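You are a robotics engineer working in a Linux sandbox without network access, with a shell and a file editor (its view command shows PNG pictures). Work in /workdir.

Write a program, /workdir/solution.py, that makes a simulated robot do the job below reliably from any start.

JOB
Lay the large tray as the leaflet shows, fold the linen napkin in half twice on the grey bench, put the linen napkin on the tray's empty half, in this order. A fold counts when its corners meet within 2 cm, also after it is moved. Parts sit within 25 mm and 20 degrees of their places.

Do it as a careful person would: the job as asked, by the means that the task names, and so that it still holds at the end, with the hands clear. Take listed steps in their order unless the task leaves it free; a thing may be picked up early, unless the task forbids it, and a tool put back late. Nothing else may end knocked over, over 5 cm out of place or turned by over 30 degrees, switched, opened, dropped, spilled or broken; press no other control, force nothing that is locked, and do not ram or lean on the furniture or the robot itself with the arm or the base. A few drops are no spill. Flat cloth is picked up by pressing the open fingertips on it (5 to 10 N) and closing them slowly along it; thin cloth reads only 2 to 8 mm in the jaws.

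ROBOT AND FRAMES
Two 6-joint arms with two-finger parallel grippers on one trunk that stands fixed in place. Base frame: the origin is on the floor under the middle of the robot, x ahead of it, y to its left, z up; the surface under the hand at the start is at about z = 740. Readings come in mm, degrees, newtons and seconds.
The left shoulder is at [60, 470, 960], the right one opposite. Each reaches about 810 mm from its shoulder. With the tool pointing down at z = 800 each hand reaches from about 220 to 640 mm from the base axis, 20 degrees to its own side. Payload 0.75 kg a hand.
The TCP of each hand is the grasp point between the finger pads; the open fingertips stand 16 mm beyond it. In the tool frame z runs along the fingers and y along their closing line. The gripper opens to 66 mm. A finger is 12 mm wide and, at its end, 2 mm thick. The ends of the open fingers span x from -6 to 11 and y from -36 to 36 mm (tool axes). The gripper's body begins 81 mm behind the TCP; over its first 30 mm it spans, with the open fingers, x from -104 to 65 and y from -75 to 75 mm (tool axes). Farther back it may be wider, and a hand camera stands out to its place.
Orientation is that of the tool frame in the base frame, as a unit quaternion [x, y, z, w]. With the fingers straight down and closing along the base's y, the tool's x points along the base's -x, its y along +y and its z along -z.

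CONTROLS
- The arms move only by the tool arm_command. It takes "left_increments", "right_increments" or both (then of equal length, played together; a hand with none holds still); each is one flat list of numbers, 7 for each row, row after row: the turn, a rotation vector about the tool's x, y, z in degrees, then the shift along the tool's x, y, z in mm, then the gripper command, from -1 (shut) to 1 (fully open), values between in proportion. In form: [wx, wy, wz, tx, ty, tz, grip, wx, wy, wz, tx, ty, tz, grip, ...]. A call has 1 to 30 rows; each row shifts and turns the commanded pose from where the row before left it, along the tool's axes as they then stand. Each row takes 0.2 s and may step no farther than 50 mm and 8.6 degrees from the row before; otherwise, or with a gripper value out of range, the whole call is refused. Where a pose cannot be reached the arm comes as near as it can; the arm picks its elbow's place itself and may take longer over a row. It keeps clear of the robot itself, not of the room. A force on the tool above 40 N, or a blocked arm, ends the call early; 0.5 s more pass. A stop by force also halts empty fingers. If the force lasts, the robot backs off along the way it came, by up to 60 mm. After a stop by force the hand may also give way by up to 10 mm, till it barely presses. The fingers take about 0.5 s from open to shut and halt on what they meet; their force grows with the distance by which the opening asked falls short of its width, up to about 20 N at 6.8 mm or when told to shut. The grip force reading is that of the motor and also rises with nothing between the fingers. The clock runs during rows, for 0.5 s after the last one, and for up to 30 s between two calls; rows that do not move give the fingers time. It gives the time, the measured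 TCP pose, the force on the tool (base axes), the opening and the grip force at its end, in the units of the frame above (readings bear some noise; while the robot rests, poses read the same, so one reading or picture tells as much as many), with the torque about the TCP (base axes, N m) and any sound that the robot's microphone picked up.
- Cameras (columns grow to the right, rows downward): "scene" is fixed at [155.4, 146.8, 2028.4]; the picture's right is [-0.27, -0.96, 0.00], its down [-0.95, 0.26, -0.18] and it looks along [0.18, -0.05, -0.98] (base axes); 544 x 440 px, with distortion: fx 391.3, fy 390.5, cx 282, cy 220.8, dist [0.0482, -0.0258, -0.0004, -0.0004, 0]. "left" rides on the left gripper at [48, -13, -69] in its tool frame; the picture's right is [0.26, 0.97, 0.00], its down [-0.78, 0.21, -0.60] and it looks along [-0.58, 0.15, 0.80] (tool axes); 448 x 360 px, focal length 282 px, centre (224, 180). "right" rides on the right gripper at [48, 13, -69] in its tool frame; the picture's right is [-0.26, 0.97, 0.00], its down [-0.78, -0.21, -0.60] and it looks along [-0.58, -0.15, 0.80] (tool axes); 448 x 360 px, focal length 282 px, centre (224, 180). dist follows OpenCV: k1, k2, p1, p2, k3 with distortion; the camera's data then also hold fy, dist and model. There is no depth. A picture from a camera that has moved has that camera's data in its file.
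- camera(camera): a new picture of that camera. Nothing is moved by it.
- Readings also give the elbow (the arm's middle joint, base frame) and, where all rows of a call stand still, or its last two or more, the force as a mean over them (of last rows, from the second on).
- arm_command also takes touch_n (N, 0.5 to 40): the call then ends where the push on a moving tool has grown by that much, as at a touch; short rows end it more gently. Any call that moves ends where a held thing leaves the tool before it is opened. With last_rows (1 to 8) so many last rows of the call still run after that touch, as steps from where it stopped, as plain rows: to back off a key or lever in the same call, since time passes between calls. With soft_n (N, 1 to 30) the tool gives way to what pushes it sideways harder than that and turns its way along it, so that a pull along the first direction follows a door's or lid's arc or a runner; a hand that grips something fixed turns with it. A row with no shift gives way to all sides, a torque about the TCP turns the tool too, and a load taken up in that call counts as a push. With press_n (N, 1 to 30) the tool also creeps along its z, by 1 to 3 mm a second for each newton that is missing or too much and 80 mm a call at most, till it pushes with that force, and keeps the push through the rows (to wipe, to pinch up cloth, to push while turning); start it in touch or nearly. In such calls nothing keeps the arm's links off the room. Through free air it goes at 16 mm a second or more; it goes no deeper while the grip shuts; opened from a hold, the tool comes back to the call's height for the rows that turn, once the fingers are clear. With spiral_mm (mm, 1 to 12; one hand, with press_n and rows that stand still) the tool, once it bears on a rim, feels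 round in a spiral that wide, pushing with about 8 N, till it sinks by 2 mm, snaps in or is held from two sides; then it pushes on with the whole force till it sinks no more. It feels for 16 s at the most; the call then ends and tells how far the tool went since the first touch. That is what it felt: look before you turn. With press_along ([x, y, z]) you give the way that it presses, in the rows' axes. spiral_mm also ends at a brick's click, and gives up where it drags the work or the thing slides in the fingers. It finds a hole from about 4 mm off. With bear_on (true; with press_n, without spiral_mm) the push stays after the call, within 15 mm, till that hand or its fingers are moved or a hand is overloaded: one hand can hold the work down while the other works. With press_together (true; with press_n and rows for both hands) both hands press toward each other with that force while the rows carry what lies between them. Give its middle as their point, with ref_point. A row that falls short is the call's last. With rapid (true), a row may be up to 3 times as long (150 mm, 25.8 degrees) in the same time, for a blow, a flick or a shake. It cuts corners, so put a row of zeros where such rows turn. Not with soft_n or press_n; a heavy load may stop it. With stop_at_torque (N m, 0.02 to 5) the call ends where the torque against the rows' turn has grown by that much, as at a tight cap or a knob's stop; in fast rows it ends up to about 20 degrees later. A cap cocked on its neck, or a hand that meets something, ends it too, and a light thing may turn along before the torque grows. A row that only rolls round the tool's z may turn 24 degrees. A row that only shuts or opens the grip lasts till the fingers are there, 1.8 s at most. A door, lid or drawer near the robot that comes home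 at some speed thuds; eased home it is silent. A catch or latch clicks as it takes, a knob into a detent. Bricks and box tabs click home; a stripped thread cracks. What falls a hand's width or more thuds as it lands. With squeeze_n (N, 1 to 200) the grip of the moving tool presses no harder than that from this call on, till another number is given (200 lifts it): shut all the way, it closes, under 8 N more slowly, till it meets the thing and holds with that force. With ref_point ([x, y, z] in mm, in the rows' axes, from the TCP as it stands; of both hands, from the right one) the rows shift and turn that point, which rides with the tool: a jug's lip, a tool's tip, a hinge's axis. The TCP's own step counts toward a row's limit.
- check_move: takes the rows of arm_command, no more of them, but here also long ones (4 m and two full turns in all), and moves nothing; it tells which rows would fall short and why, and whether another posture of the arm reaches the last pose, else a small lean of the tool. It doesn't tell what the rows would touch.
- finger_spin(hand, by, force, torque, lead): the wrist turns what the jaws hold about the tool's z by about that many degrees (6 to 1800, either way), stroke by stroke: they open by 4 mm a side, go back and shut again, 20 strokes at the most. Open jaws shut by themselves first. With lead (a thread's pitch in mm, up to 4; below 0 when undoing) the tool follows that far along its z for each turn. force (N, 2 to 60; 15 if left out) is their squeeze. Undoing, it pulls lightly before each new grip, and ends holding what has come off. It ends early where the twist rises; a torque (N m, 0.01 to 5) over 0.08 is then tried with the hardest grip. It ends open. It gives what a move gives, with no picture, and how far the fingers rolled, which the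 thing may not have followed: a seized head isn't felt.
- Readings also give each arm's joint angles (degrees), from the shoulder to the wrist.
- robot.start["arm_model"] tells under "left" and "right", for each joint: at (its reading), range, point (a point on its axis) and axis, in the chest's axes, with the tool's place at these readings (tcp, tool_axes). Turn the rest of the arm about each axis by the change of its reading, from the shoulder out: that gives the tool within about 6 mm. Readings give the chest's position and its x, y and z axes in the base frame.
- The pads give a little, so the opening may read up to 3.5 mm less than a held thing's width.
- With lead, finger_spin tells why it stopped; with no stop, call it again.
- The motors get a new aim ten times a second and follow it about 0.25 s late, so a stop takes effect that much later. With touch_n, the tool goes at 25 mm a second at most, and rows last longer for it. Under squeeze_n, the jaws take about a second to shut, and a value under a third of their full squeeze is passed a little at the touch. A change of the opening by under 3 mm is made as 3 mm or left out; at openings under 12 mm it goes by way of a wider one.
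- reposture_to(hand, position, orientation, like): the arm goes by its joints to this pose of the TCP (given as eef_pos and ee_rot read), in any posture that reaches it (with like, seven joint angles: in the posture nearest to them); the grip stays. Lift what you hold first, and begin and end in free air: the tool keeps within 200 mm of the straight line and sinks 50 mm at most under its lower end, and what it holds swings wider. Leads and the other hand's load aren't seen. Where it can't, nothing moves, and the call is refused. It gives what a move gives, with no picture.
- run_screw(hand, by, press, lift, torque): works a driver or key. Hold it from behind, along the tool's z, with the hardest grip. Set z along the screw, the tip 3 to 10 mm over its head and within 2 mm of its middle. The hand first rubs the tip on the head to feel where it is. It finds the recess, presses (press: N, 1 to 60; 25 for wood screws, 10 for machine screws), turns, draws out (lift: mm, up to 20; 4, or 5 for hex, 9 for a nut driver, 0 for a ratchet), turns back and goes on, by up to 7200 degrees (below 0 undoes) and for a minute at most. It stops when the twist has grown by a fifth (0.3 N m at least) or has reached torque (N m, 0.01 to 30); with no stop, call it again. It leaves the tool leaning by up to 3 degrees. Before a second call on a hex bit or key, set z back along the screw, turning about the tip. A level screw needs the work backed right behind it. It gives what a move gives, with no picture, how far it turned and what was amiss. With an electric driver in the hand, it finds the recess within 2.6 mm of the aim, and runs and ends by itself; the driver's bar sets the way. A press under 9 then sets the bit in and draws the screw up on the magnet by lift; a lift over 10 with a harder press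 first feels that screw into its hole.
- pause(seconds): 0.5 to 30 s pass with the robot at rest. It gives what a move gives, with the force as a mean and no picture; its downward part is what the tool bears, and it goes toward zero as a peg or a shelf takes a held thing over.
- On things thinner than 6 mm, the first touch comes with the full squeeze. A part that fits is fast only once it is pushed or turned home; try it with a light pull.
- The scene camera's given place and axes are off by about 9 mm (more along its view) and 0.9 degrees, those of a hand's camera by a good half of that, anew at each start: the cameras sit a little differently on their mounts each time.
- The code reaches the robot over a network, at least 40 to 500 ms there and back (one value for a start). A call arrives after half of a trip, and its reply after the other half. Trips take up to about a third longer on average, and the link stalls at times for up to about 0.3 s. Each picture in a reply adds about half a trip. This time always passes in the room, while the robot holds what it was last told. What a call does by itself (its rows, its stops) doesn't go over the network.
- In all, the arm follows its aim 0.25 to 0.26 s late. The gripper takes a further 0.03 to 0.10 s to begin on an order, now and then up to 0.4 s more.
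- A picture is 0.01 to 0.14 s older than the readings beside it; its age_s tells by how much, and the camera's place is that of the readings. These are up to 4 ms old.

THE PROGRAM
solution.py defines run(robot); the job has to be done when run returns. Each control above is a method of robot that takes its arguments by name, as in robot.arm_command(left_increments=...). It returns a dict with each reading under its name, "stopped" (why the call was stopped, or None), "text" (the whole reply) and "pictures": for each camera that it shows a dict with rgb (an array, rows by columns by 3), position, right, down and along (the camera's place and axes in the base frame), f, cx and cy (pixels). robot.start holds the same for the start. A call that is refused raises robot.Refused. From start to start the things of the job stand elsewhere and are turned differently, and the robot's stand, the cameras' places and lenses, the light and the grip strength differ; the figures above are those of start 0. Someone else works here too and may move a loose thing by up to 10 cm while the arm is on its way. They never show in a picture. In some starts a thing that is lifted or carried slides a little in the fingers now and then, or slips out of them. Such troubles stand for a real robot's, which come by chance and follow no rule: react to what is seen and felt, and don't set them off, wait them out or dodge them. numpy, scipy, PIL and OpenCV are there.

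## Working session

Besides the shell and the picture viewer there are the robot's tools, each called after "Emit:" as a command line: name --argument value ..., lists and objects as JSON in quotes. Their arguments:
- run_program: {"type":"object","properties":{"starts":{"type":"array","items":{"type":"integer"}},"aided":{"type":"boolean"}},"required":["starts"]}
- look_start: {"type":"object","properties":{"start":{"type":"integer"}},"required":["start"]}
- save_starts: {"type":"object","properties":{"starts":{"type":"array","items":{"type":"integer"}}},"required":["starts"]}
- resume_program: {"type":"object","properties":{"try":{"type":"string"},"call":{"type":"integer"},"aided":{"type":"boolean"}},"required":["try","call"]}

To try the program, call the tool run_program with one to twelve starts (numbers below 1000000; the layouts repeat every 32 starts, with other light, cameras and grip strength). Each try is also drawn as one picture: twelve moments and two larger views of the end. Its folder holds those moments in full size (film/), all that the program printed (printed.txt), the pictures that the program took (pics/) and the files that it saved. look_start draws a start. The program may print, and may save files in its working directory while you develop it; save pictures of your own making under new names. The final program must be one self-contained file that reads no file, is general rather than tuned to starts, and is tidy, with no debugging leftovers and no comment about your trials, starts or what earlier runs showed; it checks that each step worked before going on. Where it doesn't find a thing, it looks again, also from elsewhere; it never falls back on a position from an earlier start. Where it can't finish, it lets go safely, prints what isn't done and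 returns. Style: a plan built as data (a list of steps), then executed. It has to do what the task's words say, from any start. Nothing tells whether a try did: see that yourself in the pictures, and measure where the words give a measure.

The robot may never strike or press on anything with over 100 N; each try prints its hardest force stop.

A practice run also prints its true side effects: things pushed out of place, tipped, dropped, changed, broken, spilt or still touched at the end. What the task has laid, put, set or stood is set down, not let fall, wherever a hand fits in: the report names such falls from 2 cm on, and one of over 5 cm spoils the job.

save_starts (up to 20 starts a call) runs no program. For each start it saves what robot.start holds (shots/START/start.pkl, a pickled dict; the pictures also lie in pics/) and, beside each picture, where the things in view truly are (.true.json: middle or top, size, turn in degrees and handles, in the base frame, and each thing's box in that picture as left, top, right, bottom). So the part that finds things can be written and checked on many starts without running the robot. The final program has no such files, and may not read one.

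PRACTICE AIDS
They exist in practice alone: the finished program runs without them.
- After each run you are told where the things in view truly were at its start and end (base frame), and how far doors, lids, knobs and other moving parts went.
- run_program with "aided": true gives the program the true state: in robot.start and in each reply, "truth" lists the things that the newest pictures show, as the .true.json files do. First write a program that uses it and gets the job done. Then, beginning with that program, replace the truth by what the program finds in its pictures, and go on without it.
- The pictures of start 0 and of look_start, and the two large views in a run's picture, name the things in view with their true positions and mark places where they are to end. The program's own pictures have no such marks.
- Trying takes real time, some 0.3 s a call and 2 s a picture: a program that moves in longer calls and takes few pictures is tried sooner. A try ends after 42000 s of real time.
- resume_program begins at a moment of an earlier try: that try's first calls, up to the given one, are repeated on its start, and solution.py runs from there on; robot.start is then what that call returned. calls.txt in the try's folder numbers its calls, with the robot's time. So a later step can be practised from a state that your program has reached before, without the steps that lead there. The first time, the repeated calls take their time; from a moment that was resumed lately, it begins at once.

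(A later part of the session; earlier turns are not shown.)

```bash
cd /workdir && cat src/a_base.py
```

```text
import copy

import cv2
import numpy as np
from scipy import ndimage
from scipy.optimize import least_squares
from scipy.spatial.transform import Rotation

X, Y, Z = np.eye(3)
BENCH_Z = 740.0
NAPKIN_SIDE = 280.0
TIP = 16.0
FRICTION = np.array([0.15, 0.9, 0.42, 0.15, 0.2, 0.12])
STIFFNESS = np.array([2.5, 3.4, 4.8, 2.0, 3.0, 2.0])
ENOUGH = 9.0


class Trouble(Exception):
    """A step cannot go on as planned."""


def vec(*values):
    return np.array(values, float)


def unit(v):
    return v / np.linalg.norm(v, axis=-1, keepdims=True)


def spin(axis, degrees):
    """Rotation matrices about a unit axis; both may be arrays."""
    cross = np.cross(np.eye(3), axis[..., None, :])
    angle = np.radians(degrees)[..., None, None]
    return np.eye(3) + np.sin(angle) * cross + (1 - np.cos(angle)) * (cross @ cross)


def turn(rotation_vector):
    return Rotation.from_rotvec(np.radians(rotation_vector)).as_matrix()


def turn_of(matrix):
    return np.degrees(Rotation.from_matrix(matrix).as_rotvec())


def heading(v):
    return np.degrees(np.arctan2(v[..., 1], v[..., 0]))


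def polar(degrees):
    a = np.radians(degrees)
    return np.stack([np.cos(a), np.sin(a), np.zeros_like(a)], -1)


def wrap(degrees, period=360.0):
    return (degrees + period / 2) % period - period / 2


def at_height(point, z):
    return point * (X + Y) + Z * z


def gap(a, b):
    """Distance as seen from above."""
    return np.linalg.norm((a - b)[..., :2], axis=-1)


def tool(yaw, pitch=0.0, roll=0.0):
    """Fingers down, swung by pitch toward the heading yaw, then rolled about themselves."""
    return spin(Z, yaw) @ spin(Y, 180 - pitch) @ spin(Z, roll)


def combos(*ranges):
    """Every combination of the values, as one flat array for each range."""
    return [v.ravel() for v in np.meshgrid(*[np.array(r, float) for r in ranges], indexing="ij")]


def row_count(start, end, step, swing):
    shift, angle = np.linalg.norm(end[0] - start[0]), np.linalg.norm(turn_of(start[1].T @ end[1]))
    return int(np.ceil(max(shift / step, angle / swing, 1)))


def between(start, end, count):
    """Evenly spaced poses after the start, up to the end."""
    whole = turn_of(start[1].T @ end[1])
    return [(start[0] + (end[0] - start[0]) * t, start[1] @ turn(whole * t)) for t in np.arange(1, count + 1) / count]


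class View:
    """A picture together with its camera's lens and place."""

    def __init__(self, picture):
        self.rgb = np.asarray(picture["rgb"], np.float32)
        self.origin = np.array(picture["position"], float)
        u, _, vt = np.linalg.svd(np.column_stack([picture["right"], picture["down"], picture["along"]]))
        self.axes = u @ vt
        self.lens = np.array([[picture["f"], 0, picture["cx"] - 0.5],
                              [0, picture.get("fy", picture["f"]), picture["cy"] - 0.5], [0, 0, 1.0]])
        self.distortion = np.array(picture.get("dist", np.zeros(5)), float)

    def placed(self, origin, axes):
        view = copy.copy(self)
        view.origin, view.axes = origin, axes
        return view

    def shifted(self, change):
        return self.placed(self.origin + change[:3], turn(change[3:6]) @ self.axes)

    def project(self, points):
        q = (points - self.origin) @ self.axes
        depth = np.maximum(q[..., 2], 1.0)
        x, y = q[..., 0] / depth, q[..., 1] / depth
        k1, k2, p1, p2, k3 = self.distortion
        r = np.minimum(x * x + y * y, 1.5)
        scale = 1 + r * (k1 + r * (k2 + r * k3))
        u = x * scale + 2 * p1 * x * y + p2 * (r + 2 * x * x)
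        v = y * scale + 2 * p2 * x * y + p1 * (r + 2 * y * y)
        return np.stack([u, v], -1) * self.lens.diagonal()[:2] + self.lens[:2, 2]

    def rays(self, pixels):
        pixels = np.asarray(pixels, float)
        flat = cv2.undistortPoints(pixels.reshape(-1, 1, 2), self.lens, self.distortion).reshape(pixels.shape)
        return np.concatenate([flat, np.ones(pixels.shape[:-1] + (1,))], -1) @ self.axes.T

    def onto(self, pixels, z):
        rays = self.rays(pixels)
        return self.origin + rays * ((z - self.origin[2]) / rays[..., 2:])


def sample(image, pixels):
    """The image's values at the pixels; NaN outside of it."""
    grid = np.clip(pixels, -9999, 9999).astype(np.float32).reshape(len(pixels), -1, 2)
    values = cv2.remap(np.ascontiguousarray(image, np.float32), grid, None, cv2.INTER_LINEAR, borderValue=(np.nan,) * 3)
    return values.reshape(pixels.shape[:-1] + image.shape[2:])


class Block:
    """An upright box with rounded corners that the hands keep away from."""

    def __init__(self, centre, yaw, size, top, radius=0.0, hollow=False):
        self.centre, self.axes, self.top, self.radius = centre, spin(Z, yaw), top, radius
        self.half, self.hollow = np.array(size) / 2 - radius, hollow

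    def beside(self, points):
        """Distance as seen from above; below 0 inside."""
        dx, dy = points[..., 0] - self.centre[0], points[..., 1] - self.centre[1]
        u, v = (np.abs(dx * self.axes[0, k] + dy * self.axes[1, k]) - self.half[k] for k in (0, 1))
        return np.sqrt(np.maximum(u, 0) ** 2 + np.maximum(v, 0) ** 2) + np.minimum(np.maximum(u, v), 0) - self.radius

    def distance(self, points):
        return np.maximum(self.beside(points), points[..., 2] - self.top)


PLATFORM = Block(vec(-115, 0, 0), 0, (600, 1300), 842)


def hull(position, axes, opening=66.0):
    """Points on the outside of a hand: both fingers first, then the body, the camera and the wrist."""
    fingers = [(x * (1 + back / 50), side * (opening / 2 + 3 + min(back / 2, 40)), TIP - back)
               for back in (0, 20, 45, 70) for x in (-6, 11) for side in (-1, 1)]
    rail = [(x, y, z) for x in (-30, 30) for y in (-75, -40, 0, 40, 75) for z in (-81, -115)]
    cameras = [(x, y, z) for x, front in ((65, -62), (-65, -81), (-104, -81)) for y in (-30, 0, 30) for z in (front, -140)]
    wrist = [(x, y, -200) for x in (-45, 45) for y in (-45, 45)]
    return position[..., None, :] + np.array(fingers + rail + cameras + wrist) @ np.swapaxes(axes, -1, -2)


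def clearance(position, axes, blocks, opening=66.0):
    """How near a hand at these poses comes to the blocks; the fingers may reach the bench and into hollow blocks."""
    points = hull(position, axes, opening)
    middle, lowest = points.mean(-2), points[..., 2].min(-1)
    gaps = np.array(points[..., 16:, 2].min(-1) - BENCH_Z)
    for block in (PLATFORM, *blocks):
        near = (block.beside(middle) < 200) & (lowest < block.top + 40)
        gaps[near] = np.minimum(gaps[near], block.distance(points[near][:, 16 * block.hollow:]).min(-1))
    return gaps


def ease(arm, position, axes, blocks, opening=66.0):
    """How comfortably poses are reached, in degrees of slack or halves of millimetres of spare room."""
    return np.minimum(arm.slack(position, axes), clearance(position, axes, blocks, opening) / 2)


class Arm:
    """One arm: its kinematics, its calibration, what it was told and what it reads."""

    def __init__(self, name, start):
        self.name = name
        self.side = 1.0 if name == "left" else -1.0
        model = start["arm_model"][name]
        points = np.array(model["point"])
        self.shoulder = points[1] + start["chest position"]
        upper = points[3] - points[1]
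        self.upper = np.linalg.norm(upper)
        self.forearm = np.linalg.norm(points[5] - points[3])
        self.hand = np.linalg.norm(model["tcp"] - points[5])
        self.bend = np.degrees(np.arctan2(upper @ np.cross(model["axis"][1], Z), upper[2])) - model["at"][1]
        self.limits = np.delete(model["range"], 2, axis=0)
        self.errors, self.lean, self.push = np.zeros(12), np.zeros(6), 0.0
        self.read(start)
        self.aim, self.grip = self.reading, 1.0
        camera = View(start["pictures"][name])
        self.mount = self.reading[1].T @ (camera.origin - self.reading[0]), self.reading[1].T @ camera.axes

    def read(self, reply):
        name = self.name
        self.reading = np.array(reply[name + "_eef_pos"], float), Rotation.from_quat(reply[name + "_ee_rot"]).as_matrix()
        self.angles = np.delete(reply[name + "_joint angles"], 2)
        self.width = reply[name + "_width"]
        self.force = np.array(reply.get(name + "_mean force", reply[name + "_contact_force"]))

    def pose_at(self, q):
        """The tool's position and axes at these joint angles."""
        q = np.moveaxis(q, -1, 0)
        swing = spin(Z, -self.side * q[0])
        upper, forearm = swing @ spin(Y, q[1] + self.bend), swing @ spin(Y, q[1] + q[2])
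        axes = forearm @ spin(Z, -self.side * q[3]) @ spin(Y, q[4]) @ spin(Z, -self.side * q[5])
        return self.shoulder + upper[..., 2] * self.upper + forearm[..., 2] * self.forearm + axes[..., 2] * self.hand, axes

    def joints(self, position, axes):
        """Joint angles for tool poses; too far away, those of the arm stretched out toward them."""
        wrist = position - self.hand * axes[..., 2] - self.shoulder
        span, swing = np.linalg.norm(wrist, axis=-1), heading(wrist)
        lean = np.degrees(np.arccos(wrist[..., 2] / span))

        def corner(near, far):
            return np.degrees(np.arccos(np.clip((near ** 2 + span ** 2 - far ** 2) / (2 * near * span), -1, 1)))
        up, fore = lean - corner(self.upper, self.forearm), lean + corner(self.forearm, self.upper)
        m = np.swapaxes(spin(Z, swing) @ spin(Y, fore), -1, -2) @ axes
        pitch = np.degrees(np.arccos(np.clip(m[..., 2, 2], -1, 1)))
        roll = heading(m[..., 2, :] * vec(-1, 1, 0))
        return np.stack([-self.side * swing, up - self.bend, fore - up + self.bend,
                         -self.side * heading(m[..., 2]), pitch, -self.side * roll], -1)

    def slack(self, position, axes):
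        """Degrees left to the nearest joint limit or singular posture at these poses; below 0 out of reach."""
        q = self.joints(position, axes) - self.errors[:6]
        singular = np.stack([(q[..., 2] - self.bend - 12) / 2, q[..., 4] - 8, 120 - abs(q[..., 3])], -1)
        return np.concatenate([q - self.limits[:, 0], self.limits[:, 1] - q, singular], -1).min(-1)

    def corrected(self, pose, q, offsets):
        """The pose to which the joint offsets move a pose that is read at the angles q."""
        p0, axes0 = self.pose_at(q)
        p1, axes1 = self.pose_at(q + offsets)
        return pose[0] + p1 - p0, axes1 @ axes0.T @ pose[1]

    @property
    def pose(self):
        """Where the tool really is."""
        return self.corrected(self.reading, self.angles, self.errors[:6])

    def aim_for(self, q):
        """The aim that brings the joints to rest at the readings q, against their friction, pushing down as set."""
        levers = (self.pose_at(q)[0] - self.pose_at(q + np.eye(6))[0])[:, 2] / np.radians(1000)
        return self.pose_at(q + self.lean * FRICTION + self.push * levers / STIFFNESS)

    def aims_along(self, poses):
        """The present aim, then those that take the tool through the poses."""
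        aims, before = [self.aim], self.joints(*self.reading)
        for pose in poses:
            q = self.joints(*pose) - self.errors[:6]
            self.lean = np.clip(self.lean + wrap(q - before) / 0.15, -1, 1)
            aims.append(self.aim_for(q))
            before = q
        return aims

    def settle(self, depth=0.0):
        """Reckons the present aim from where the arm has come to rest, pressing down by depth."""
        position, axes = self.aim_for(self.joints(*self.reading))
        self.aim = position - Z * depth, axes

    def calibrated(self, view, q, errors):
        """The view of the hand's camera, put where it really was."""
        axes = view.axes @ self.mount[1].T
        position, axes = self.corrected((view.origin - axes @ self.mount[0], axes), q, errors[:6])
        view = view.placed(position + axes @ (self.mount[0] + errors[6:9]), axes @ turn(errors[9:12]) @ self.mount[1])
        view.tool = position, axes
        return view


class Rig:
    """Both arms and the cameras, driven in calibrated base coordinates."""

    def __init__(self, robot):
        self.robot = robot
        self.left, self.right = Arm("left", robot.start), Arm("right", robot.start)
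        self.arms = self.left, self.right
        self.scene_error = np.zeros(6)

    def other(self, arm):
        return self.left if arm is self.right else self.right

    def send(self, rows, **options):
        """Plays rows of (position, axes, grip) as the arms' aims; returns why it stopped, if it did."""
        for first in range(0, len(next(iter(rows.values()))), 30):
            increments = {}
            for arm, poses in rows.items():
                numbers = []
                for position, axes, grip in poses[first:first + 30]:
                    numbers += [*turn_of(arm.aim[1].T @ axes), *(arm.aim[1].T @ (position - arm.aim[0])), grip]
                    arm.aim, arm.grip = (position, axes), grip
                increments[arm.name + "_increments"] = [float(n) for n in numbers]
            self.reply = self.robot.arm_command(**increments, **options)
            for arm in self.arms:
                arm.read(self.reply)
            if self.reply["stopped"] or "press_n" in options:
                for arm in rows:
                    arm.settle(1.7 * options.get("press_n", 0))
            if self.reply["stopped"]:
                return self.reply["stopped"]
        return None

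    def follow(self, paths, step=30.0, swing=6.0, rest=1, touching=False, **options):
        """Moves the arms together through their lists of (position, axes), at most step mm and swing degrees a row."""
        poses = {arm: [arm.pose] for arm in paths}
        for k in range(len(next(iter(paths.values())))):
            legs = {arm: (poses[arm][-1], path[k]) for arm, path in paths.items()}
            count = max(row_count(*leg, step, swing) for leg in legs.values())
            for arm, leg in legs.items():
                poses[arm] += between(*leg, count)
        aims = {arm: arm.aims_along(poses[arm][1:]) for arm in paths}
        rows = {arm: [] for arm in paths}
        for k in range(1, len(next(iter(aims.values())))):
            count = max(row_count(aims[arm][k - 1], aims[arm][k], 48, 8.3) for arm in paths)
            for arm in paths:
                rows[arm] += [(*pose, arm.grip) for pose in between(aims[arm][k - 1], aims[arm][k], count)]
        stopped = self.send({arm: rows[arm] + rows[arm][-1:] * rest for arm in paths}, **options)
        if rest and not touching:
            for arm in paths:
                arm.settle()
        return stopped

    def move(self, arm, position, axes=None, **options):
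        return self.follow({arm: [(position, arm.pose[1] if axes is None else axes)]}, **options)

    def travel(self, goals, blocks=(), rest=1):
        """Swings the hands through free air to these poses, arching over what is in the way."""
        t = np.linspace(0, 1, 13)[1:, None]
        arches = np.sqrt(4 * t * (1 - t)) * vec(0, -1, 0, 0, 0, 0) * vec(0, 6, 12, 20, 30)[:, None, None]
        paths = {}
        for arm, goal in goals.items():
            start, end = arm.joints(*arm.pose), arm.joints(*goal)
            positions, axes = arm.pose_at(start + (end - start) * t + arches)
            room = np.minimum(clearance(positions, axes, blocks), positions[..., 2] - BENCH_Z - TIP)[:, :-1].min(1)
            best = np.argmax(np.minimum(room, 35) - np.arange(len(room)))
            paths[arm] = list(zip(positions[best], axes[best]))
        return self.follow(paths, step=45.0, swing=8.0, rest=rest)

    def jaws(self, arms, *widths, rest=2, **options):
        """Takes the fingers through these openings in mm, one a row."""
        grips = [np.clip(width / 33.0 - 1, -1, 1) for width in (*widths, *widths[-1:] * rest)]
        return self.send({arm: [(*arm.aim, grip) for grip in grips] for arm in arms}, **options)

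    def picture(self, name):
        return View(self.robot.camera(camera=name)["pictures"][name])

    def look(self, arm=None):
        """A new calibrated view from a hand's camera, or from the scene camera."""
        if arm is None:
            return self.picture("scene").shifted(self.scene_error)
        return arm.calibrated(self.picture(arm.name), arm.angles, arm.errors)
```

```bash
cd /workdir && cat src/b_see.py src/c_cal.py src/d_cloth.py
```

```text
def grid(centre, reach, cell, z):
    xs, ys = (np.arange(-r, r + cell / 2, cell) + c for c, r in zip(centre[:2], np.broadcast_to(reach, 2)))
    return np.stack([*np.meshgrid(xs, ys, indexing="ij"), np.full((len(xs), len(ys)), z)], -1)


def bench_grey(view):
    """The colour that the bare bench has in this view."""
    seen = sample(view.rgb, view.project(grid((560, 0), (300, 500), 8.0, BENCH_Z))).reshape(-1, 3)
    seen = seen[np.isfinite(seen[:, 0])]
    seen = seen[(seen.max(1) < 1.45 * seen.min(1)) & (seen.min(1) > 55)]
    return np.percentile(seen, 35, axis=0)


def square(centre, yaw, side=NAPKIN_SIDE):
    return centre + polar(yaw + vec(45, 135, 225, 315)) * side / np.sqrt(2)


def match(evidence, points, outline, yaws, ring=20.0):
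    """Place and turn at which the evidence best fills an outline and leaves a ring around it empty."""
    cell = points[1, 0, 0] - points[0, 0, 0]
    half = int((np.linalg.norm(outline[:, :2], axis=1).max() + ring) / cell) + 2
    best = -np.inf, None, None
    for yaw in yaws:
        inside = np.zeros((2 * half + 1,) * 2, np.uint8)
        cv2.fillPoly(inside, [np.int32(((outline @ turn(Z * yaw).T)[:, 1::-1] / cell + half) * 16)], 1, shift=4)
        around = (ndimage.distance_transform_edt(1 - inside) * cell <= ring) & (inside == 0)
        kernel = (inside / inside.sum() - around / around.sum()) / 2
        score = cv2.filter2D(evidence.astype(np.float32), -1, kernel.astype(np.float32), borderType=cv2.BORDER_CONSTANT)
        index = np.unravel_index(score.argmax(), score.shape)
        if score[index] > best[0]:
            best = score[index], points[index], yaw
    return best


def along(corners, count):
    """Points on the sides of a polygon, and the directions that lead out of it there."""
    ends = np.roll(corners, -1, axis=0)
    t = np.linspace(0.04, 0.96, count)[:, None, None]
    points = (corners * (1 - t) + ends * t).transpose(1, 0, 2).reshape(-1, 3)
    return points, np.repeat(unit(ends - corners), count, axis=0)


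def find_edges(view, image, points, tangents, reach, least):
    """Looks across a counter-clockwise outline for where the image falls off most steeply toward the outside."""
    pixels = view.project(points)
    ahead = unit(view.project(points + tangents) - pixels + 1e-9)
    normals = np.stack([-ahead[:, 1], ahead[:, 0]], 1)
    offsets = np.arange(-reach - 1, reach + 1.01, 0.25)
    profile = sample(image, pixels[:, None] + offsets[:, None] * normals[:, None])
    fall = np.nan_to_num(profile[:, :-8] - profile[:, 8:])
    peak = fall.argmax(1)
    good = (fall.max(1) > least) & (peak > 0) & (peak < fall.shape[1] - 1)
    return pixels + offsets[4:-4][peak, None] * normals, normals, good


def whiteness(view, stripe=11):
    """Brightness relative to the bench; NaN where the dark robot hides the view."""
    level = cv2.GaussianBlur((view.rgb / bench_grey(view)).mean(2), (0, 0), 0.7)
    level = cv2.morphologyEx(level, cv2.MORPH_CLOSE, cv2.getStructuringElement(cv2.MORPH_ELLIPSE, (stripe, stripe)))
    level[ndimage.binary_dilation(level < 0.55, iterations=2)] = np.nan
    return level


def napkin_edges(view, centre=(480, 0), reach=(330, 560)):
    """Finds the napkin lying open. Returns its middle, its turn and its edges in the picture, or None."""
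    level = whiteness(view)
    points = grid(centre, np.add(reach, 220), 5.0, BENCH_Z)
    evidence = np.nan_to_num(np.clip((sample(level, view.project(points)) - 1.22) / 0.12, -1, 1))
    score, middle, yaw = match(evidence, points, square(np.zeros(3), 0), range(-45, 45, 3))
    if score < 0.4:
        return None
    outline, tangents = along(square(middle, yaw), 30)
    change = np.zeros(6)
    pixel = view.lens[0, 0] / np.linalg.norm(view.origin - middle)
    for reach in (max(4, 22 * pixel), max(3, 8 * pixel), 2):
        edges, normals, good = find_edges(view.shifted(change), np.minimum(level, 1.5), outline, tangents, reach, 0.1)

        def misfit(x):
            return np.r_[((view.shifted(x).project(outline) - edges) * normals).sum(1)[good], x[:3] / 30, x[3:] / 4]
        change = least_squares(misfit, change, loss="soft_l1", f_scale=0.4).x
    good &= np.abs(((view.shifted(change).project(outline) - edges) * normals).sum(1)) < 1
    if np.sort(good.reshape(4, -1).sum(1))[1] < 6 or good.sum() < 45:
        return None
    return dict(middle=middle, yaw=yaw, edges=edges, normals=normals, good=good, score=score)


def park_pose(arm):
    return vec(200, arm.shoulder[1], 1060), tool(0)


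def viewpoint(arm, target, blocks, distance, swing=0.0, pitch=0.0):
    """A pose from which the hand's camera has the target in the open part of its picture."""
    toward = heading(target - arm.shoulder)
    turned, lean, farther = combos((0, -20, 20, -40, 40), range(-25, 50, 5), (0, 50, 100))
    axes = spin(np.cross(Z, polar(toward)), -lean) @ tool(toward + swing + turned, pitch)
    position = target - axes @ unit(arm.mount[1] @ vec(0, -0.15, 1)) * (distance + farther[:, None]) - axes @ arm.mount[0]
    eases = np.minimum(ease(arm, position, axes, blocks) - 3, (position[:, 2] - BENCH_Z - 60) / 4)
    best = np.argmax(np.minimum(eases, ENOUGH) - np.abs(turned) / 20 - np.abs(lean) / 10 - farther / 25)
    return position[best], axes[best]


def fit_calibration(rig, sightings, middle, yaw):
    """Joint offsets, camera mounts and the scene camera's place, from pictures of the napkin lying still."""
    spread = np.r_[np.tile([0.7, 0.3, 0.3, 2.5, 1.5, 3, 5, 5, 5, 0.4, 0.4, 0.4], 2), 6, 6, 10, 0.6, 0.6, 0.6]

    def misfits(x):
        result = []
        for arm, view, q, found in sightings:
            if arm is None:
                view = view.shifted(x[24:30])
            else:
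                view = arm.calibrated(view, q, x[:12] if arm is rig.left else x[12:24])
            quarter = round((found["yaw"] - yaw) / 90) * 90
            outline = along(square(middle + vec(x[30], x[31], 0.5), yaw + x[32] + quarter), 30)[0]
            result.append(((view.project(outline) - found["edges"]) * found["normals"]).sum(1)[found["good"]])
        return result

    x = least_squares(lambda x: np.concatenate([*misfits(x), x[:30] / spread]), np.zeros(33), loss="soft_l1").x
    return x, [np.sqrt(np.mean(m ** 2)) for m in misfits(x)]


def calibrate(rig, hint=(480, 0), reach=(330, 560)):
    rig.travel({arm: park_pose(arm) for arm in rig.arms})
    scene = rig.picture("scene")
    found = napkin_edges(scene, hint, reach)
    middle, yaw = found["middle"], found["yaw"]
    sightings = [(None, scene, None, found)]
    for arm in rig.arms:
        for swing, pitch in ((0, 28), (60, 0), (0, 0), (-60, 0)):
            rig.travel({arm: viewpoint(arm, middle, (), 400, swing * arm.side, pitch)}, rest=4)
            view = rig.picture(arm.name)
            found = napkin_edges(view, middle, 60)
            if found:
                sightings.append((arm, view, arm.angles, found))
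        rig.travel({arm: park_pose(arm)})
    x, misfit = fit_calibration(rig, sightings, middle, yaw)
    rig.left.errors, rig.right.errors, rig.scene_error = x[:12], x[12:24], x[24:30]
    note("calibration", x, np.round(misfit, 2).tolist())
    return middle + vec(x[30], x[31], 0), yaw + x[32]


def tip_pose(point, axes):
    """The tool pose that puts the fingertips' lowest corners on cloth lying at the point."""
    corner = np.clip(axes[..., 2, :1] * -60, -6, 6)
    return point - axes[..., 0] * corner - axes[..., 2] * (TIP + 1.5), axes


def tip_of(pose):
    return pose[0] - tip_pose(np.zeros(3), pose[1])[0]


def leaning(direction, degrees):
    """The turn that moves a hand's body toward the direction."""
    return spin(np.cross(Z, direction), degrees)


def press(rig, poses, force):
    """Sets the fingertips down at the poses and presses them on, tilted just as the poses say."""
    for height, step in ((30, 20), (12, 8), (5, 5)):
        rig.follow({arm: [(p + Z * height, axes)] for arm, (p, axes) in poses.items()}, step=step)
    note("above", *[(tip_of(arm.pose) - tip_of(pose)) for arm, pose in poses.items()])
    for push in (1.0, force):
        for arm in poses:
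            arm.push = push
        rig.follow({arm: [pose] for arm, pose in poses.items()}, step=3, touching=True)
    for _ in range(3):
        tilts = {arm: np.degrees(axes[2, 1] - arm.pose[1][2, 1]) for arm, (_, axes) in poses.items()}
        note("tilts", np.array(list(tilts.values())).round(2).tolist())
        if max(map(abs, tilts.values())) < 0.25:
            break
        rows = {}
        for arm, tilt in tilts.items():
            position, axes = arm.aim
            turned = leaning(unit(at_height(axes[:, 1], 0)), -tilt - 0.1 * np.sign(tilt) if abs(tilt) > 0.15 else 0) @ axes
            rows[arm] = [(position + (axes - turned)[:, 2] * TIP, turned, arm.grip)] * 2
        rig.send(rows)


def pinch(rig, poses, opening, force):
    """Presses the open fingertips on the cloth and closes them slowly along it."""
    for arm in poses:
        arm.grip = opening / 33 - 1
    press(rig, poses, force)
    before = {arm: arm.pose for arm in poses}
    rig.jaws(poses, *np.arange(opening - 4, 12, -4), 0)
    for arm, pose in poses.items():
        arm.push = 0.0
        across = pose[1][:, 1] * np.sign(pose[1][:, 1] @ (pose[0] - arm.shoulder))
        note("REL pinch", arm.name[0], "level", *[round(np.degrees(p[1][:, 1] @ across * p[1][2, 1]), 1) for p in (before[arm], arm.pose)], "shift", *[round((tip_of(p) - tip_of(pose)) @ across, 1) for p in (before[arm], arm.pose)], "z", round(tip_of(before[arm])[2] - 740, 1), "F", round(arm.force[2]), "w", arm.width, rig.reply["stopped"])
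    return [arm for arm in poses if arm.width > 0.7]


class Fold:
    """A fold that both hands make: they pinch up its line near both ends, let the halves hang and lay them down."""

    def __init__(self, half, opening, glide, low, taut=1):
        self.half, self.opening, self.low, self.taut = half, opening, low, taut
        self.ridge = opening / 2
        self.drop = NAPKIN_SIDE / 2 - self.ridge - 5
        self.glide, self.run = glide, self.drop - 30 + glide
        pitches = np.arange(-8.0, 49, 4)
        self.pitches = pitches[hull(*tip_pose(np.zeros(3), tool(0, pitches)))[..., 0].max(-1) < half - 6]

    def pose(self, arm, middle, angle, pitch, lean=0.0):
        """A hand's pose at its end of the line, which runs from the right hand toward angle."""
        axes = spin(polar(angle), lean) @ tool(angle + 90 + 90 * arm.side, pitch)
        return tip_pose(middle + polar(angle) * self.half * arm.side, axes)

    def eases(self, arm, middles, angles, leans, blocks):
        """The ease of each line (first axis) with each pitch (second) and lean (third)."""
        pose = self.pose(arm, middles[:, None, None], angles[:, None, None], self.pitches[:, None], leans[:, None])
        return ease(arm, *pose, blocks, self.opening / 2)

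    def pinch_eases(self, arm, middles, angles, blocks):
        return self.eases(arm, middles, angles, np.zeros((len(angles), 1)), blocks)[..., 0]

    def plan(self, rig, middle, angle, lays, blocks, front, prospect):
        """Chooses among the lays (x, y, angle, way) and sets each hand's pitch and leans for it."""
        ends, angles, ways = at_height(lays[:, :3], BENCH_Z), lays[:, 2], lays[:, 3]
        aheads = polar(angles - 90 * ways)
        area = np.stack([ends + aheads * forward + polar(angles) * side * (self.half + 16)
                         for forward in np.linspace(15 - self.run, self.ridge + 10, 4) for side in np.linspace(-1, 1, 7)], 1)
        free = np.min([area[..., 0] - front + 8] + [block.beside(area) for block in blocks], axis=(0, 2)) > 8
        if not free.any():
            raise Trouble("there is no room to lay the napkin down")
        ends, angles, ways, aheads = ends[free], angles[free], ways[free], aheads[free]
        tops = ends - aheads * self.run + Z * (self.drop + 12)
        leans = np.arange(-30.0, 31, 10)
        signed = ways[:, None] * leans
        next_ease, score = prospect(ends - aheads * (NAPKIN_SIDE / 4 - self.ridge), angles, aheads)
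        worst, choices = np.minimum(next_ease, ENOUGH), {}
        for arm in rig.arms:
            high = self.eases(arm, tops, angles, signed, blocks) + 4
            low = np.minimum(*(self.eases(arm, ends + aheads * k + Z * 5, angles, signed, blocks) for k in (0, self.ridge + 10))) + 4
            first = self.pinch_eases(arm, middle[None], vec(angle), blocks)
            each = np.minimum(np.minimum(first, high.max(-1))[..., None], np.minimum(low, ENOUGH))
            liking = np.minimum(leans, 21) / 20 - np.abs(self.pitches[:, None] - 14) / 30
            pitch, lean = np.unravel_index((each + liking).reshape(len(ends), -1).argmax(1), liking.shape)
            index = np.arange(len(ends))
            start = (np.minimum(high[index, pitch], ENOUGH) + leans / 10).argmax(1)
            choices[arm] = np.c_[self.pitches[pitch], signed[index, start], signed[index, lean]]
            worst, score = np.minimum(worst, each[index, pitch, lean]), score + liking[pitch, lean] + leans[start] / 15
        best = np.argmax(worst + score)
        note("plan", ends[best], angles[best], ways[best], *[choices[arm][best] for arm in rig.arms], "ease", worst[best], next_ease[best])
        if worst[best] < 2:
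            raise Trouble("the hands cannot fold the napkin from where it lies")
        self.middle, self.angle = middle, angle
        self.top, self.end, self.end_angle, self.ahead = tops[best], ends[best], angles[best], aheads[best]
        self.hands = {arm: choices[arm][best] for arm in rig.arms}

    def go(self, rig, keys, **options):
        """Takes both hands through keys of (middle, angle, stage); stage runs from 0 at the pinch over 1 to 2 at the end."""
        return rig.follow({arm: [self.pose(arm, middle, angle, pitch, np.interp(stage, (0, 1, 2), (0, high, low)))
                                 for middle, angle, stage in keys] for arm, (pitch, high, low) in self.hands.items()}, **options)

    def take(self, rig, force):
        for arm in rig.arms:
            arm.grip = self.opening / 33 - 1
        poses = {arm: self.pose(arm, self.middle, self.angle, hand[0]) for arm, hand in self.hands.items()}
        aside = polar(self.angle) * max(0, 100 - self.half)
        rig.travel({arm: (p + Z * 80 + aside * arm.side, axes) for arm, (p, axes) in poses.items()})
        held = pinch(rig, poses, self.opening, force)
        tips = [tip_of(arm.pose) for arm in rig.arms]
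        self.middle, self.half = at_height(np.mean(tips, axis=0), BENCH_Z), gap(*tips) / 2 + self.taut
        self.angle += wrap(heading(tips[0] - tips[1]) - self.angle)
        return held

    def hang(self, rig):
        up = at_height(self.middle, self.top[2])
        self.go(rig, [(self.middle + Z * 25, self.angle, 0)], step=10); note("REL up", *[a.width for a in rig.arms])
        self.go(rig, [(up + (self.top - up) * t, self.angle + (self.end_angle - self.angle) * t, t) for t in np.linspace(0, 1, 7)],
                step=18, swing=5, rest=3)

    def lay(self, rig):
        ahead, angle = self.ahead, self.end_angle
        self.go(rig, [(self.top + ahead * self.glide - Z * 32, angle, 1.3), (self.top + ahead * (self.glide + 35) - Z * 66, angle, 1.6),
                      (self.end - ahead * 8 + Z * (self.low + 5), angle, 2), (self.end + Z * self.low, angle, 2)], step=14)
        snap(rig, "laid", "right"); cloth(rig, "laid")
        rig.jaws(rig.arms, 14)
        self.go(rig, [(self.end + ahead * (self.ridge + 10) + Z * z, angle, 2) for z in (self.low, 80)], step=10)


def carry_path(arm, grip, out, goal, blocks):
    """Poses that draw cloth by its leading edge from the grip, setting off toward out, to the goal, arriving toward -y."""
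    t = np.linspace(0, 1, 13)[:, None]
    marks = grip, grip + out * 50, goal + Y * gap(grip, goal) * 0.7, goal
    points = sum(mark * share for mark, share in zip(marks, ((1 - t) ** 3, 3 * t * (1 - t) ** 2, 3 * t * t * (1 - t), t ** 3)))
    points[:, 2] = np.interp(t[:, 0], (0, 0.15, 0.8, 1), (BENCH_Z, BENCH_Z + 35, goal[2] + 40, goal[2] + 6))
    turning = -90 + wrap(heading(out) + 90) * np.clip(1 - t / 0.6, 0, 1)
    sides, first, last = (v.ravel() for v in np.meshgrid(vec(-90, 90), *[np.arange(-32.0, 41, 8)] * 2))
    pitches = first + (last - first) * t
    leans = np.interp(t, (0, 0.15, 0.8, 1), (5, 15, 15, 10))
    poses = tip_pose(points[:, None], leaning(polar(turning), leans) @ tool(turning + sides, pitches))
    smooth = np.abs(np.diff(arm.joints(*poses), axis=0)).max((0, 2)) < 90
    eases = np.where(smooth, ease(arm, *poses, blocks, 30).min(0), -99)
    best = np.argmax(np.minimum(eases, ENOUGH) - np.abs(pitches - 8).mean(0) / 30)
    note("plan carry", sides[best], first[best], last[best], eases[best])
    return list(zip(poses[0][:, best], poses[1][:, best])), eases[best]
```

```bash
cd /workdir && cat src/e_dishes.py src/f_table.py src/y_dev.py exp.py mk.sh
```

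```text
def in_frame(poses, centre, yaw):
    """Takes poses from the own frame of a thing at this place into the base frame."""
    frame = spin(Z, yaw)
    return centre + (frame @ poses[0][..., None])[..., 0], frame @ poses[1]


def stages(*poses):
    """Joins the hover, near, hold and lifted poses of some holds, which are given by their fingertips."""
    tips, axes = (np.stack(np.broadcast_arrays(*part), 1) for part in zip(*poses))
    return tips - axes[..., 2] * TIP, axes


class Thing:
    """Something on the bench: the middle of its foot and its heading, once it has been seen."""

    centre, yaw, rounding = None, 0.0, 0.0

    def blocks(self):
        return [Block(self.centre, self.yaw, self.size, self.centre[2] + self.height, self.rounding)]


class Leaflet(Thing):
    name, size, height = "leaflet", (195, 420), 265

    def blocks(self):
        ahead = polar(self.yaw)
        return [Block(self.centre + ahead * 24 * k, self.yaw, (195 - 48 * k, 420), BENCH_Z + 67 * (k + 1)) for k in range(4)]


class Tray(Thing):
    name, size, height, rounding, floor = "tray", (266, 381), 16, 70, 8

    def blocks(self):
        return [Block(self.centre, self.yaw, self.size, self.centre[2] + self.height, self.rounding, hollow=True)]

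    def spot(self, right, back):
        """A point on the tray's floor, given from its middle."""
        return self.centre + spin(Z, self.yaw) @ vec(back, -right, self.floor)


class Saucer(Thing):
    name, size, height, rounding, well = "saucer", (153, 153), 21, 76, 4
    opening, parting, squeeze, widths, symmetry = 30, 30, 200, (1, 16), 30

    def holds(self, laid=False):
        """One finger slides in under the rim; once lifted, the hand swings down so that the saucer hangs level."""
        around, roll, pitch = combos(range(0, 360, 15), (-90, 90), (50, 42))
        out, axes = polar(around), tool(around + 180, pitch, roll)
        tips = out * 64 + Z * 4.2 + tool(around + 180, pitch + 90)[..., 2] * self.opening / 2
        return stages((tips + out * 50 + Z * 55, axes), (tips + out * 17 + Z, axes), (tips, axes),
                      (tips + Z * 42, tool(around + 180, 64, roll))), (pitch - 50) / 4


class Cup(Thing):
    name, size, height, rounding = "cup", (104, 104), 63, 52
    opening, parting, squeeze, widths, symmetry = 36, 24, 200, (1, 12), 360

    def blocks(self):
        return [*super().blocks(), Block(self.centre + polar(self.yaw) * 65, self.yaw, (40, 14), self.centre[2] + 56, 7)]

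    def holds(self, laid=False):
        """The wall is pinched just under the rim, away from the handle."""
        around, roll, skew = combos(range(45, 316, 15), (-90, 90), (-36, -18, 0, 18, 36))
        axes = tool(around + 180, 13, roll) @ spin(Y, skew)
        fingers = axes[..., 2]
        tips = polar(around) * 47.5 + Z * 55 + fingers * TIP
        return stages((tips - fingers * 75, axes), (tips - fingers * 32, axes), (tips, axes), (tips + Z * 33, axes)), -np.abs(skew) / 18


class Holder(Thing):
    name, size, height = "sugar holder", (40, 64), 24


class Sachet(Thing):
    """Its heading runs through its face while it stands in the holder, and along its length once it lies."""

    name, size, standing = "sugar sachet", (72, 50), True
    opening, parting, squeeze, widths, symmetry = 66, 58, 5, (42, 54), 180

    def blocks(self):
        if self.standing:
            return [Block(self.centre, self.yaw, (6, 50), self.centre[2] + 77)]
        return [Block(self.centre, self.yaw, self.size, self.centre[2] + 5, hollow=True)]

    def holds(self, laid=False):
        """It is held by its side edges near one end, so that it can swing flat between the fingertips."""
        end, roll, pitch, skew, lean = combos((0, 180), (0, 180), range(5, 56, 10), (0, -10, 10, -20, 20), (25, 35))
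        if self.standing and not laid:
            axes = spin(X, skew) @ tool(end, pitch, roll)
            tips, lift = Z * (63 - np.abs(skew[:, None]) * 0.4) + axes[..., 2] * 6, 28
        else:
            axes = tool(end, -lean, roll)
            tips, lift = polar(end) * 19 + Z * 4.5, 45
        fingers = axes[..., 2]
        liking = -np.abs(pitch + lean - 70) / 20 - np.abs(skew) / 5
        return stages((tips - fingers * 75, axes), (tips - fingers * 30, axes), (tips, axes), (tips + Z * lift, axes)), liking


def hold_eases(arm, thing, holds, centre, yaws, blocks):
    """The ease of each hold (second axis) on a thing at this centre with each heading (first axis)."""
    return ease(arm, *in_frame(holds, centre, yaws[:, None, None]), blocks, thing.parting).min(-1)


class Transfer:
    """One hand's way of taking a thing to a place."""

    def __init__(self, arm, thing, goal, yaws, blocks):
        self.arm, self.thing, self.goal, self.start = arm, thing, goal, (thing.centre, thing.yaw)
        (taken, liking), (laid, _) = thing.holds(), thing.holds(laid=True)
        taking, putting = hold_eases(arm, thing, taken, thing.centre, vec(thing.yaw), blocks), hold_eases(arm, thing, laid, goal, yaws, blocks)
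        ends, turns = np.minimum(taking, putting), wrap(yaws - thing.yaw)
        merit = (np.minimum(taking, ENOUGH) + np.minimum(putting, ENOUGH)) / 2 + liking - np.abs(turns)[:, None] / 120
        pick, detour, bulge = combos(np.argsort(-merit - np.minimum(ends, 5), axis=None)[:24], (0, 1), (0, -70, 70, -140, 140))
        yaw, hold = np.unravel_index(pick.astype(int), merit.shape)
        turns = turns[yaw] - 360 * detour * np.sign(turns[yaw])
        t = np.linspace(0, 1, 13)[:, None, None]
        across = np.cross(Z, polar(heading(goal - thing.centre)))
        centres = thing.centre + (goal - thing.centre) * t + across * bulge[:, None] * 4 * t * (1 - t)
        lifted, lowered = [[part[hold, 3] for part in poses] for poses in (taken, laid)]
        swing = turn_of(np.swapaxes(lifted[1], 1, 2) @ lowered[1])
        way = in_frame((lifted[0] + (lowered[0] - lifted[0]) * t, lifted[1] @ np.array([turn(swing * share) for share in t])),
                       centres, thing.yaw + turns * t[..., 0])
        room = [(block.beside(centres[1:-1]).min(0) - thing.size[1] / 2 + 4) / 2 for block in blocks if block.top > goal[2] + 25]
        smooth = np.abs(np.diff(arm.joints(*way), axis=0)).max((0, 2)) < 45
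        eases = np.where(smooth, np.min([ends[yaw, hold], ease(arm, *way, blocks, thing.parting).min(0), *room], axis=0), -99)
        best = np.argmax(np.minimum(eases, 6) + merit[yaw, hold] - detour - np.abs(bulge) / 100)
        self.ease, self.yaw = eases[best], yaws[yaw[best]]
        self.taking = list(zip(*in_frame([part[hold[best]] for part in taken], *self.start)))
        self.way = list(zip(*[part[:, best] for part in way]))
        self.putting = list(zip(*in_frame([part[hold[best]] for part in laid], goal, self.yaw)))

    def run(self, rig):
        """Goes on from the hover pose; whatever happens, it ends with an empty hand above the bench."""
        arm, thing = self.arm, self.thing
        (hover, near, hold, lifted), (clear, away, laid, lowered) = self.taking, self.putting
        stopped = rig.follow({arm: [hover, near]}, step=20) or rig.follow({arm: [hold]}, step=7)
        if not stopped:
            rig.jaws([arm], 0, rest=4, squeeze_n=thing.squeeze)
        snap(rig, "shut", arm.name); show(rig, "shut", arm)
        if stopped or not thing.widths[0] < arm.width < thing.widths[1]:
            return self.let_go(rig, near, hover)
        stopped = rig.follow({arm: [lifted]}, step=9, swing=3, rest=0)
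        stopped = stopped or rig.follow({arm: self.way[1:]}, step=22, swing=5)
        snap(rig, "over", arm.name); show(rig, "over", arm)
        if not stopped:
            rig.follow({arm: [laid]}, step=7, swing=2.5, rest=2)
            snap(rig, "down", arm.name); show(rig, "down", arm)
            thing.centre, thing.yaw, thing.standing = self.goal, self.yaw, False
            return self.let_go(rig, away, clear)
        position, axes = arm.pose
        return self.let_go(rig, (position - axes[:, 2] * 25, axes), (position - axes[:, 2] * 50 + Z * 30, axes))

    def let_go(self, rig, *poses):
        rig.jaws([self.arm], self.thing.parting, squeeze_n=200)
        rig.follow({self.arm: poses[:1]}, step=8, rest=0)
        rig.follow({self.arm: poses[1:]}, step=20, rest=0)


def plan_transfer(table, thing, goal, yaw):
    """The transfer that takes a thing to its goal or, where no hand reaches both, to a spot where the other takes over."""
    rig, blocks = table.rig, table.blocks(thing)
    yaws = yaw + np.arange(0, 360, thing.symmetry)
    giver, taker = (min(rig.arms, key=lambda arm: gap(arm.shoulder, point)) for point in (thing.centre, goal))
    best = Transfer(taker, thing, goal, yaws, blocks)
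    rating = best.ease + 4 * (giver is taker)
    holds, turns = thing.holds(laid=True)[0], thing.yaw + np.arange(0, 360, 30)
    at_goal = hold_eases(taker, thing, holds, goal, yaws, blocks).max(0)
    for spot in table.free_spots(thing):
        if rating > 5:
            break
        onward = np.minimum(hold_eases(taker, thing, holds, spot, turns, blocks), np.minimum(at_goal + 4, ENOUGH)).max(1)
        if onward.max() > rating:
            first = Transfer(giver, thing, spot, turns[onward > onward.max() - 1], blocks)
            if min(first.ease, onward.max()) > rating:
                best, rating = first, min(first.ease, onward.max())
    if best.ease < 0.5:
        raise Trouble(f"no hand can take the {thing.name} from where it is")
    return best


def bring(table, thing, place):
    """Sets a thing at the (centre, yaw) that place() gives, and corrects it till it is seen to sit there."""
    rig = table.rig
    for attempt in range(9):
        table.locate(thing)
        goal, yaw = place()
        off, askew = gap(thing.centre, goal), abs(wrap(thing.yaw - yaw, thing.symmetry)) * (thing.symmetry > 90)
        note("bring", thing.name, thing.centre, thing.yaw, "goal", goal, "off", off, askew)
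        if off < 11 and askew < 12:
            return
        for _ in range(3):
            transfer = plan_transfer(table, thing, goal, yaw)
            note("plan", thing.name, transfer.arm.name, transfer.goal, transfer.yaw, "ease", transfer.ease, "tool", transfer.taking[2][1][:, 2].round(2).tolist(), transfer.putting[2][1][:, 2].round(2).tolist())
            table.send(transfer.arm, transfer.taking[0], thing.opening)
            TAG[0] = "hover " + thing.name
            if not table.see(thing, rig.look(transfer.arm), 120):
                break
            if gap(thing.centre, transfer.start[0]) < 4:
                transfer.run(rig)
                break
    raise Trouble(f"the {thing.name} does not sit at its place")


class Table:
    """What is known about the bench and the things on it, and the ways of looking at them."""

    def __init__(self, rig):
        self.rig = rig
        self.things = Tray(), Leaflet(), Saucer(), Cup(), Sachet(), Holder()
        self.tray, self.leaflet, self.saucer, self.cup, self.sachet, self.holder = self.things
        self.napkin, self.front = None, 250.0

    def blocks(self, but=None):
        return [block for thing in self.things if thing is not but and thing.centre is not None for block in thing.blocks()]

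    def free_spots(self, thing):
        """Spots between the arms that have room for the thing, the handiest first."""
        spots = grid((430, 0), (140, 240), 20.0, BENCH_Z).reshape(-1, 3)
        radius = thing.size[0] / 2 + 25 * (thing is self.cup)
        room = np.min([spots[:, 0] - self.front, *[block.beside(spots) for block in self.blocks(thing)]], axis=0) - radius
        reach = np.max([gap(spots, arm.shoulder) for arm in self.rig.arms], axis=0)
        merit = np.minimum(room, 60) - np.abs(reach - 600) / 3
        chosen = [spot for spot in [self.tray.spot(-85, 0)] if gap(spot, self.rig.left.shoulder) < 700]
        for index in np.argsort(-merit):
            if room[index] > 8 and all(gap(spots[index], spot) > 70 for spot in chosen):
                chosen.append(spots[index])
        return chosen[:8]

    def park(self, *arms):
        away = {arm: park_pose(arm) for arm in arms if np.linalg.norm(arm.pose[0] - park_pose(arm)[0]) > 30}
        if away:
            self.rig.travel(away, self.blocks(), rest=0)

    def send(self, arm, pose, opening=66):
        """Takes one hand to a pose in free air, with the other one out of its way."""
        self.park(self.rig.other(arm))
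        arm.grip = opening / 33 - 1
        if self.rig.travel({arm: pose}, self.blocks(), rest=3):
            raise Trouble(f"the {arm.name} hand met something on its way")

    def look_at(self, point, swing=0, distance=260):
        """A view of the point from the hand that is to work there."""
        arm = self.rig.right if gap(point, self.rig.right.shoulder) < 700 else self.rig.left
        self.send(arm, viewpoint(arm, point, self.blocks(), distance, swing))
        return self.rig.look(arm)

    def locate(self, thing):
        TAG[0] = "locate " + thing.name
        if not self.see(thing, self.look_at(thing.centre + Z * 25), 130):
            raise Trouble(f"the {thing.name} is not to be seen")


import pickle, traceback
np.set_printoptions(precision=1, suppress=True, linewidth=220)
LOG = []; NOTES = []; TAG = ['']
def note(*a):
    NOTES.append(' '.join(str(round(x, 2)) if isinstance(x, float) else str(x) for x in a))
def thing(truth, name):
    return next((t for t in truth or [] if t['name'] == name), None)
def _picture(self, name):
    r = self.robot.camera(camera=name); pic = r['pictures'][name]; self.truth = r.get('truth')
    LOG.append(dict(tag=TAG[0], cam=name, pic=pic, truth=self.truth, scene_error=self.scene_error.copy(), arms={a.name: copy.deepcopy(a.__dict__) for a in self.arms}))
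    note('pic', len(LOG) - 1, name, TAG[0])
    return View(pic)
Rig.picture = _picture
def snap(rig, tag, *cams):
    TAG[0] = tag
    for c in cams: rig.picture(c)
    TAG[0] = ''
def show(rig, tag, *arms):
    for a in arms:
        note(f"{tag} {a.name[0]} t={rig.reply['time_s']} pos {a.pose[0]} lag {a.aim[0] - a.reading[0]} {turn_of(a.aim[1] @ a.reading[1].T)} F {a.force} w {a.width} g {rig.reply[a.name + '_finger_force']} stop {rig.reply['stopped']}")
def dev(main):
    def run(robot):
        try: main(robot)
        except Exception: NOTES.append(traceback.format_exc()); print('CRASH', traceback.format_exc()[-300:])
        pickle.dump(LOG, open('log.pkl', 'wb')); pickle.dump(CALLS, open('calls.pkl', 'wb')); open('notes.txt', 'w').write('\n'.join(NOTES) + '\n')
    return run
def key(robot): return str(np.round(robot.start['pictures']['scene']['position'][:2]).astype(int).tolist())
CAL = __CAL__
def setup(robot, fresh=False):
    rig = Rig(robot); k = key(robot)
    if 'x' in CAL.get(k, {}) and not fresh:
        x = np.array(CAL[k]['x']); rig.left.errors, rig.right.errors, rig.scene_error = x[:12], x[12:24], x[24:30]
        rig.truth = robot.start.get('truth'); rig.start_no = CAL[k]['start']
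    else:
        t = thing(robot.start['truth'], 'linen napkin'); calibrate(rig, *((t['centre'][:2], 40) if t else ())); rig.start_no = CAL.get(k, {}).get('start', -1)
        note('CAL', k, [round(float(v), 3) for v in np.r_[rig.left.errors, rig.right.errors, rig.scene_error]])
    return rig
def cloth(rig, tag=''):
    t = thing(rig.truth, 'linen napkin')
    if t:
        c = np.array(t['own_corners']); note('  napkin', tag, c.astype(int).tolist(), t['top_z'], t['lies_open'], np.array(t['corners'])[:, :2].astype(int).tolist()); return c
STATE = __STATE__
def resumed(robot):
    import base64
    s = pickle.loads(base64.b64decode(STATE)); rig = Rig.__new__(Rig); rig.robot = robot
    for n in ('left', 'right'):
        a = Arm.__new__(Arm); a.__dict__.update(s['arms'][n]); setattr(rig, n, a); a.settle()
    rig.arms = rig.left, rig.right; rig.scene_error = s['scene_error']; rig.truth = s['truth']; rig.start_no = -1
    return rig
CALLS = []
_send = Rig.send
def _logged(self, rows, **options):
    before = {a.name: a.aim for a in self.arms}; out = _send(self, rows, **options)
    CALLS.append(dict(tag=TAG[0], options=options, reply={k: v for k, v in self.reply.items() if k not in ('pictures', 'text', 'truth')}, arms={a.name: copy.deepcopy(a.__dict__) for a in self.arms}, moved=[a.name for a in rows]))
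    return out
Rig.send = _logged
NAMES = {'tray': 'large wooden tray', 'saucer': 'green saucer', 'cup': 'green cup'}
def true_see(self, th, view=None, reach=0, truth=None):
    if __name__ == 'sol' and th.centre is not None: return True
    t = thing(truth or self.rig.truth, NAMES.get(th.name, th.name))
    h = thing(truth or self.rig.truth, "tray's empty half")
    if not t and h and th.name == 'tray': t = dict(centre=A(h['top']) - Y * 83, yaw=-90, foot_top_z=[740])
    if not t: note('unseen', th.name); return th.centre is not None
    c, yaw = A(t['centre']), t['yaw']; z = t['foot_top_z'][0]
    if th.name == 'cup': c = c - polar(yaw) * CUP_OFF
    elif th.name == 'sugar sachet':
        th.standing = t['tilt'] > 45 and t['tilt'] < 135; yaw += 90; z = 740 if th.standing else z
    elif th.name != 'saucer': yaw += 90
    th.centre, th.yaw = at_height(c, z), wrap(yaw); return True
CUP_OFF = 16.5
Table.see = true_see
_snap = snap
def snap(rig, tag, *cams):
    _snap(rig, tag, *cams)
    if CURRENT:
        t = thing(rig.truth, CURRENT[0]); note('REL', tag, t and [t[k] for k in ('centre', 'yaw', 'tilt', 'foot_top_z')])
CURRENT = []
@dev
def run(robot):
    rig = setup(robot); table = Table(rig)
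    table.park(*rig.arms); snap(rig, 'start', 'scene')
    for th in table.things:
        true_see(table, th) or true_see(table, th, truth=robot.start['truth'])
    if table.tray.centre is None: table.tray.centre = A([440, -365, 740.])
    table.front = table.tray.centre[0] - 190
    table.locate(table.tray); tray = table.tray
    for th, place in ((table.saucer, lambda: (tray.spot(88, 33), 0)), (table.cup, lambda: (table.saucer.centre + Z * 4, tray.yaw + 180)), (table.sachet, lambda: (tray.spot(84, -81), tray.yaw + 90))):
        CURRENT[:] = [NAMES.get(th.name, th.name)]
        try: bring(table, th, place)
        except Trouble as e: note('TROUBLE', e)
        note('RESULT', th.name, rig.reply['time_s'])
    TAG[0] = 'final'; table.look_at(tray.centre, 0, 350); table.park(*rig.arms); snap(rig, 'final', 'scene')
#!/bin/bash
# mk.sh [exp.py] [run tag]  -> solution.py (with the rig's state at the last picture of that tag, for resume_program)
cd /workdir; python3 cache.py; cat src/[a-x]_*.py src/y_dev.py lib2.py ${1:-exp.py} > solution.py; python3 - "$2" "$3" <<'PY'
import ast,json,sys,pickle,base64
run,tag=sys.argv[1:]; state=None
if run:
    L=pickle.load(open(f'runs/{run}/log.pkl','rb')); k=int(tag) if tag.isdigit() else [i for i,l in enumerate(L) if l['tag']==tag][-1]
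    calls=[l.split()[0] for l in open(f'runs/{run}/calls.txt') if l.strip().endswith('camera')]
    print('resume at call',calls[k-len(L)]); state=base64.b64encode(pickle.dumps({n:v for n,v in L[k].items() if n!='pic'})).decode()
s=open('solution.py').read().replace('__CAL__',repr(json.load(open('cal.json')))).replace('__STATE__',repr(state)); ast.parse(s); open('solution.py','w').write(s)
PY
```

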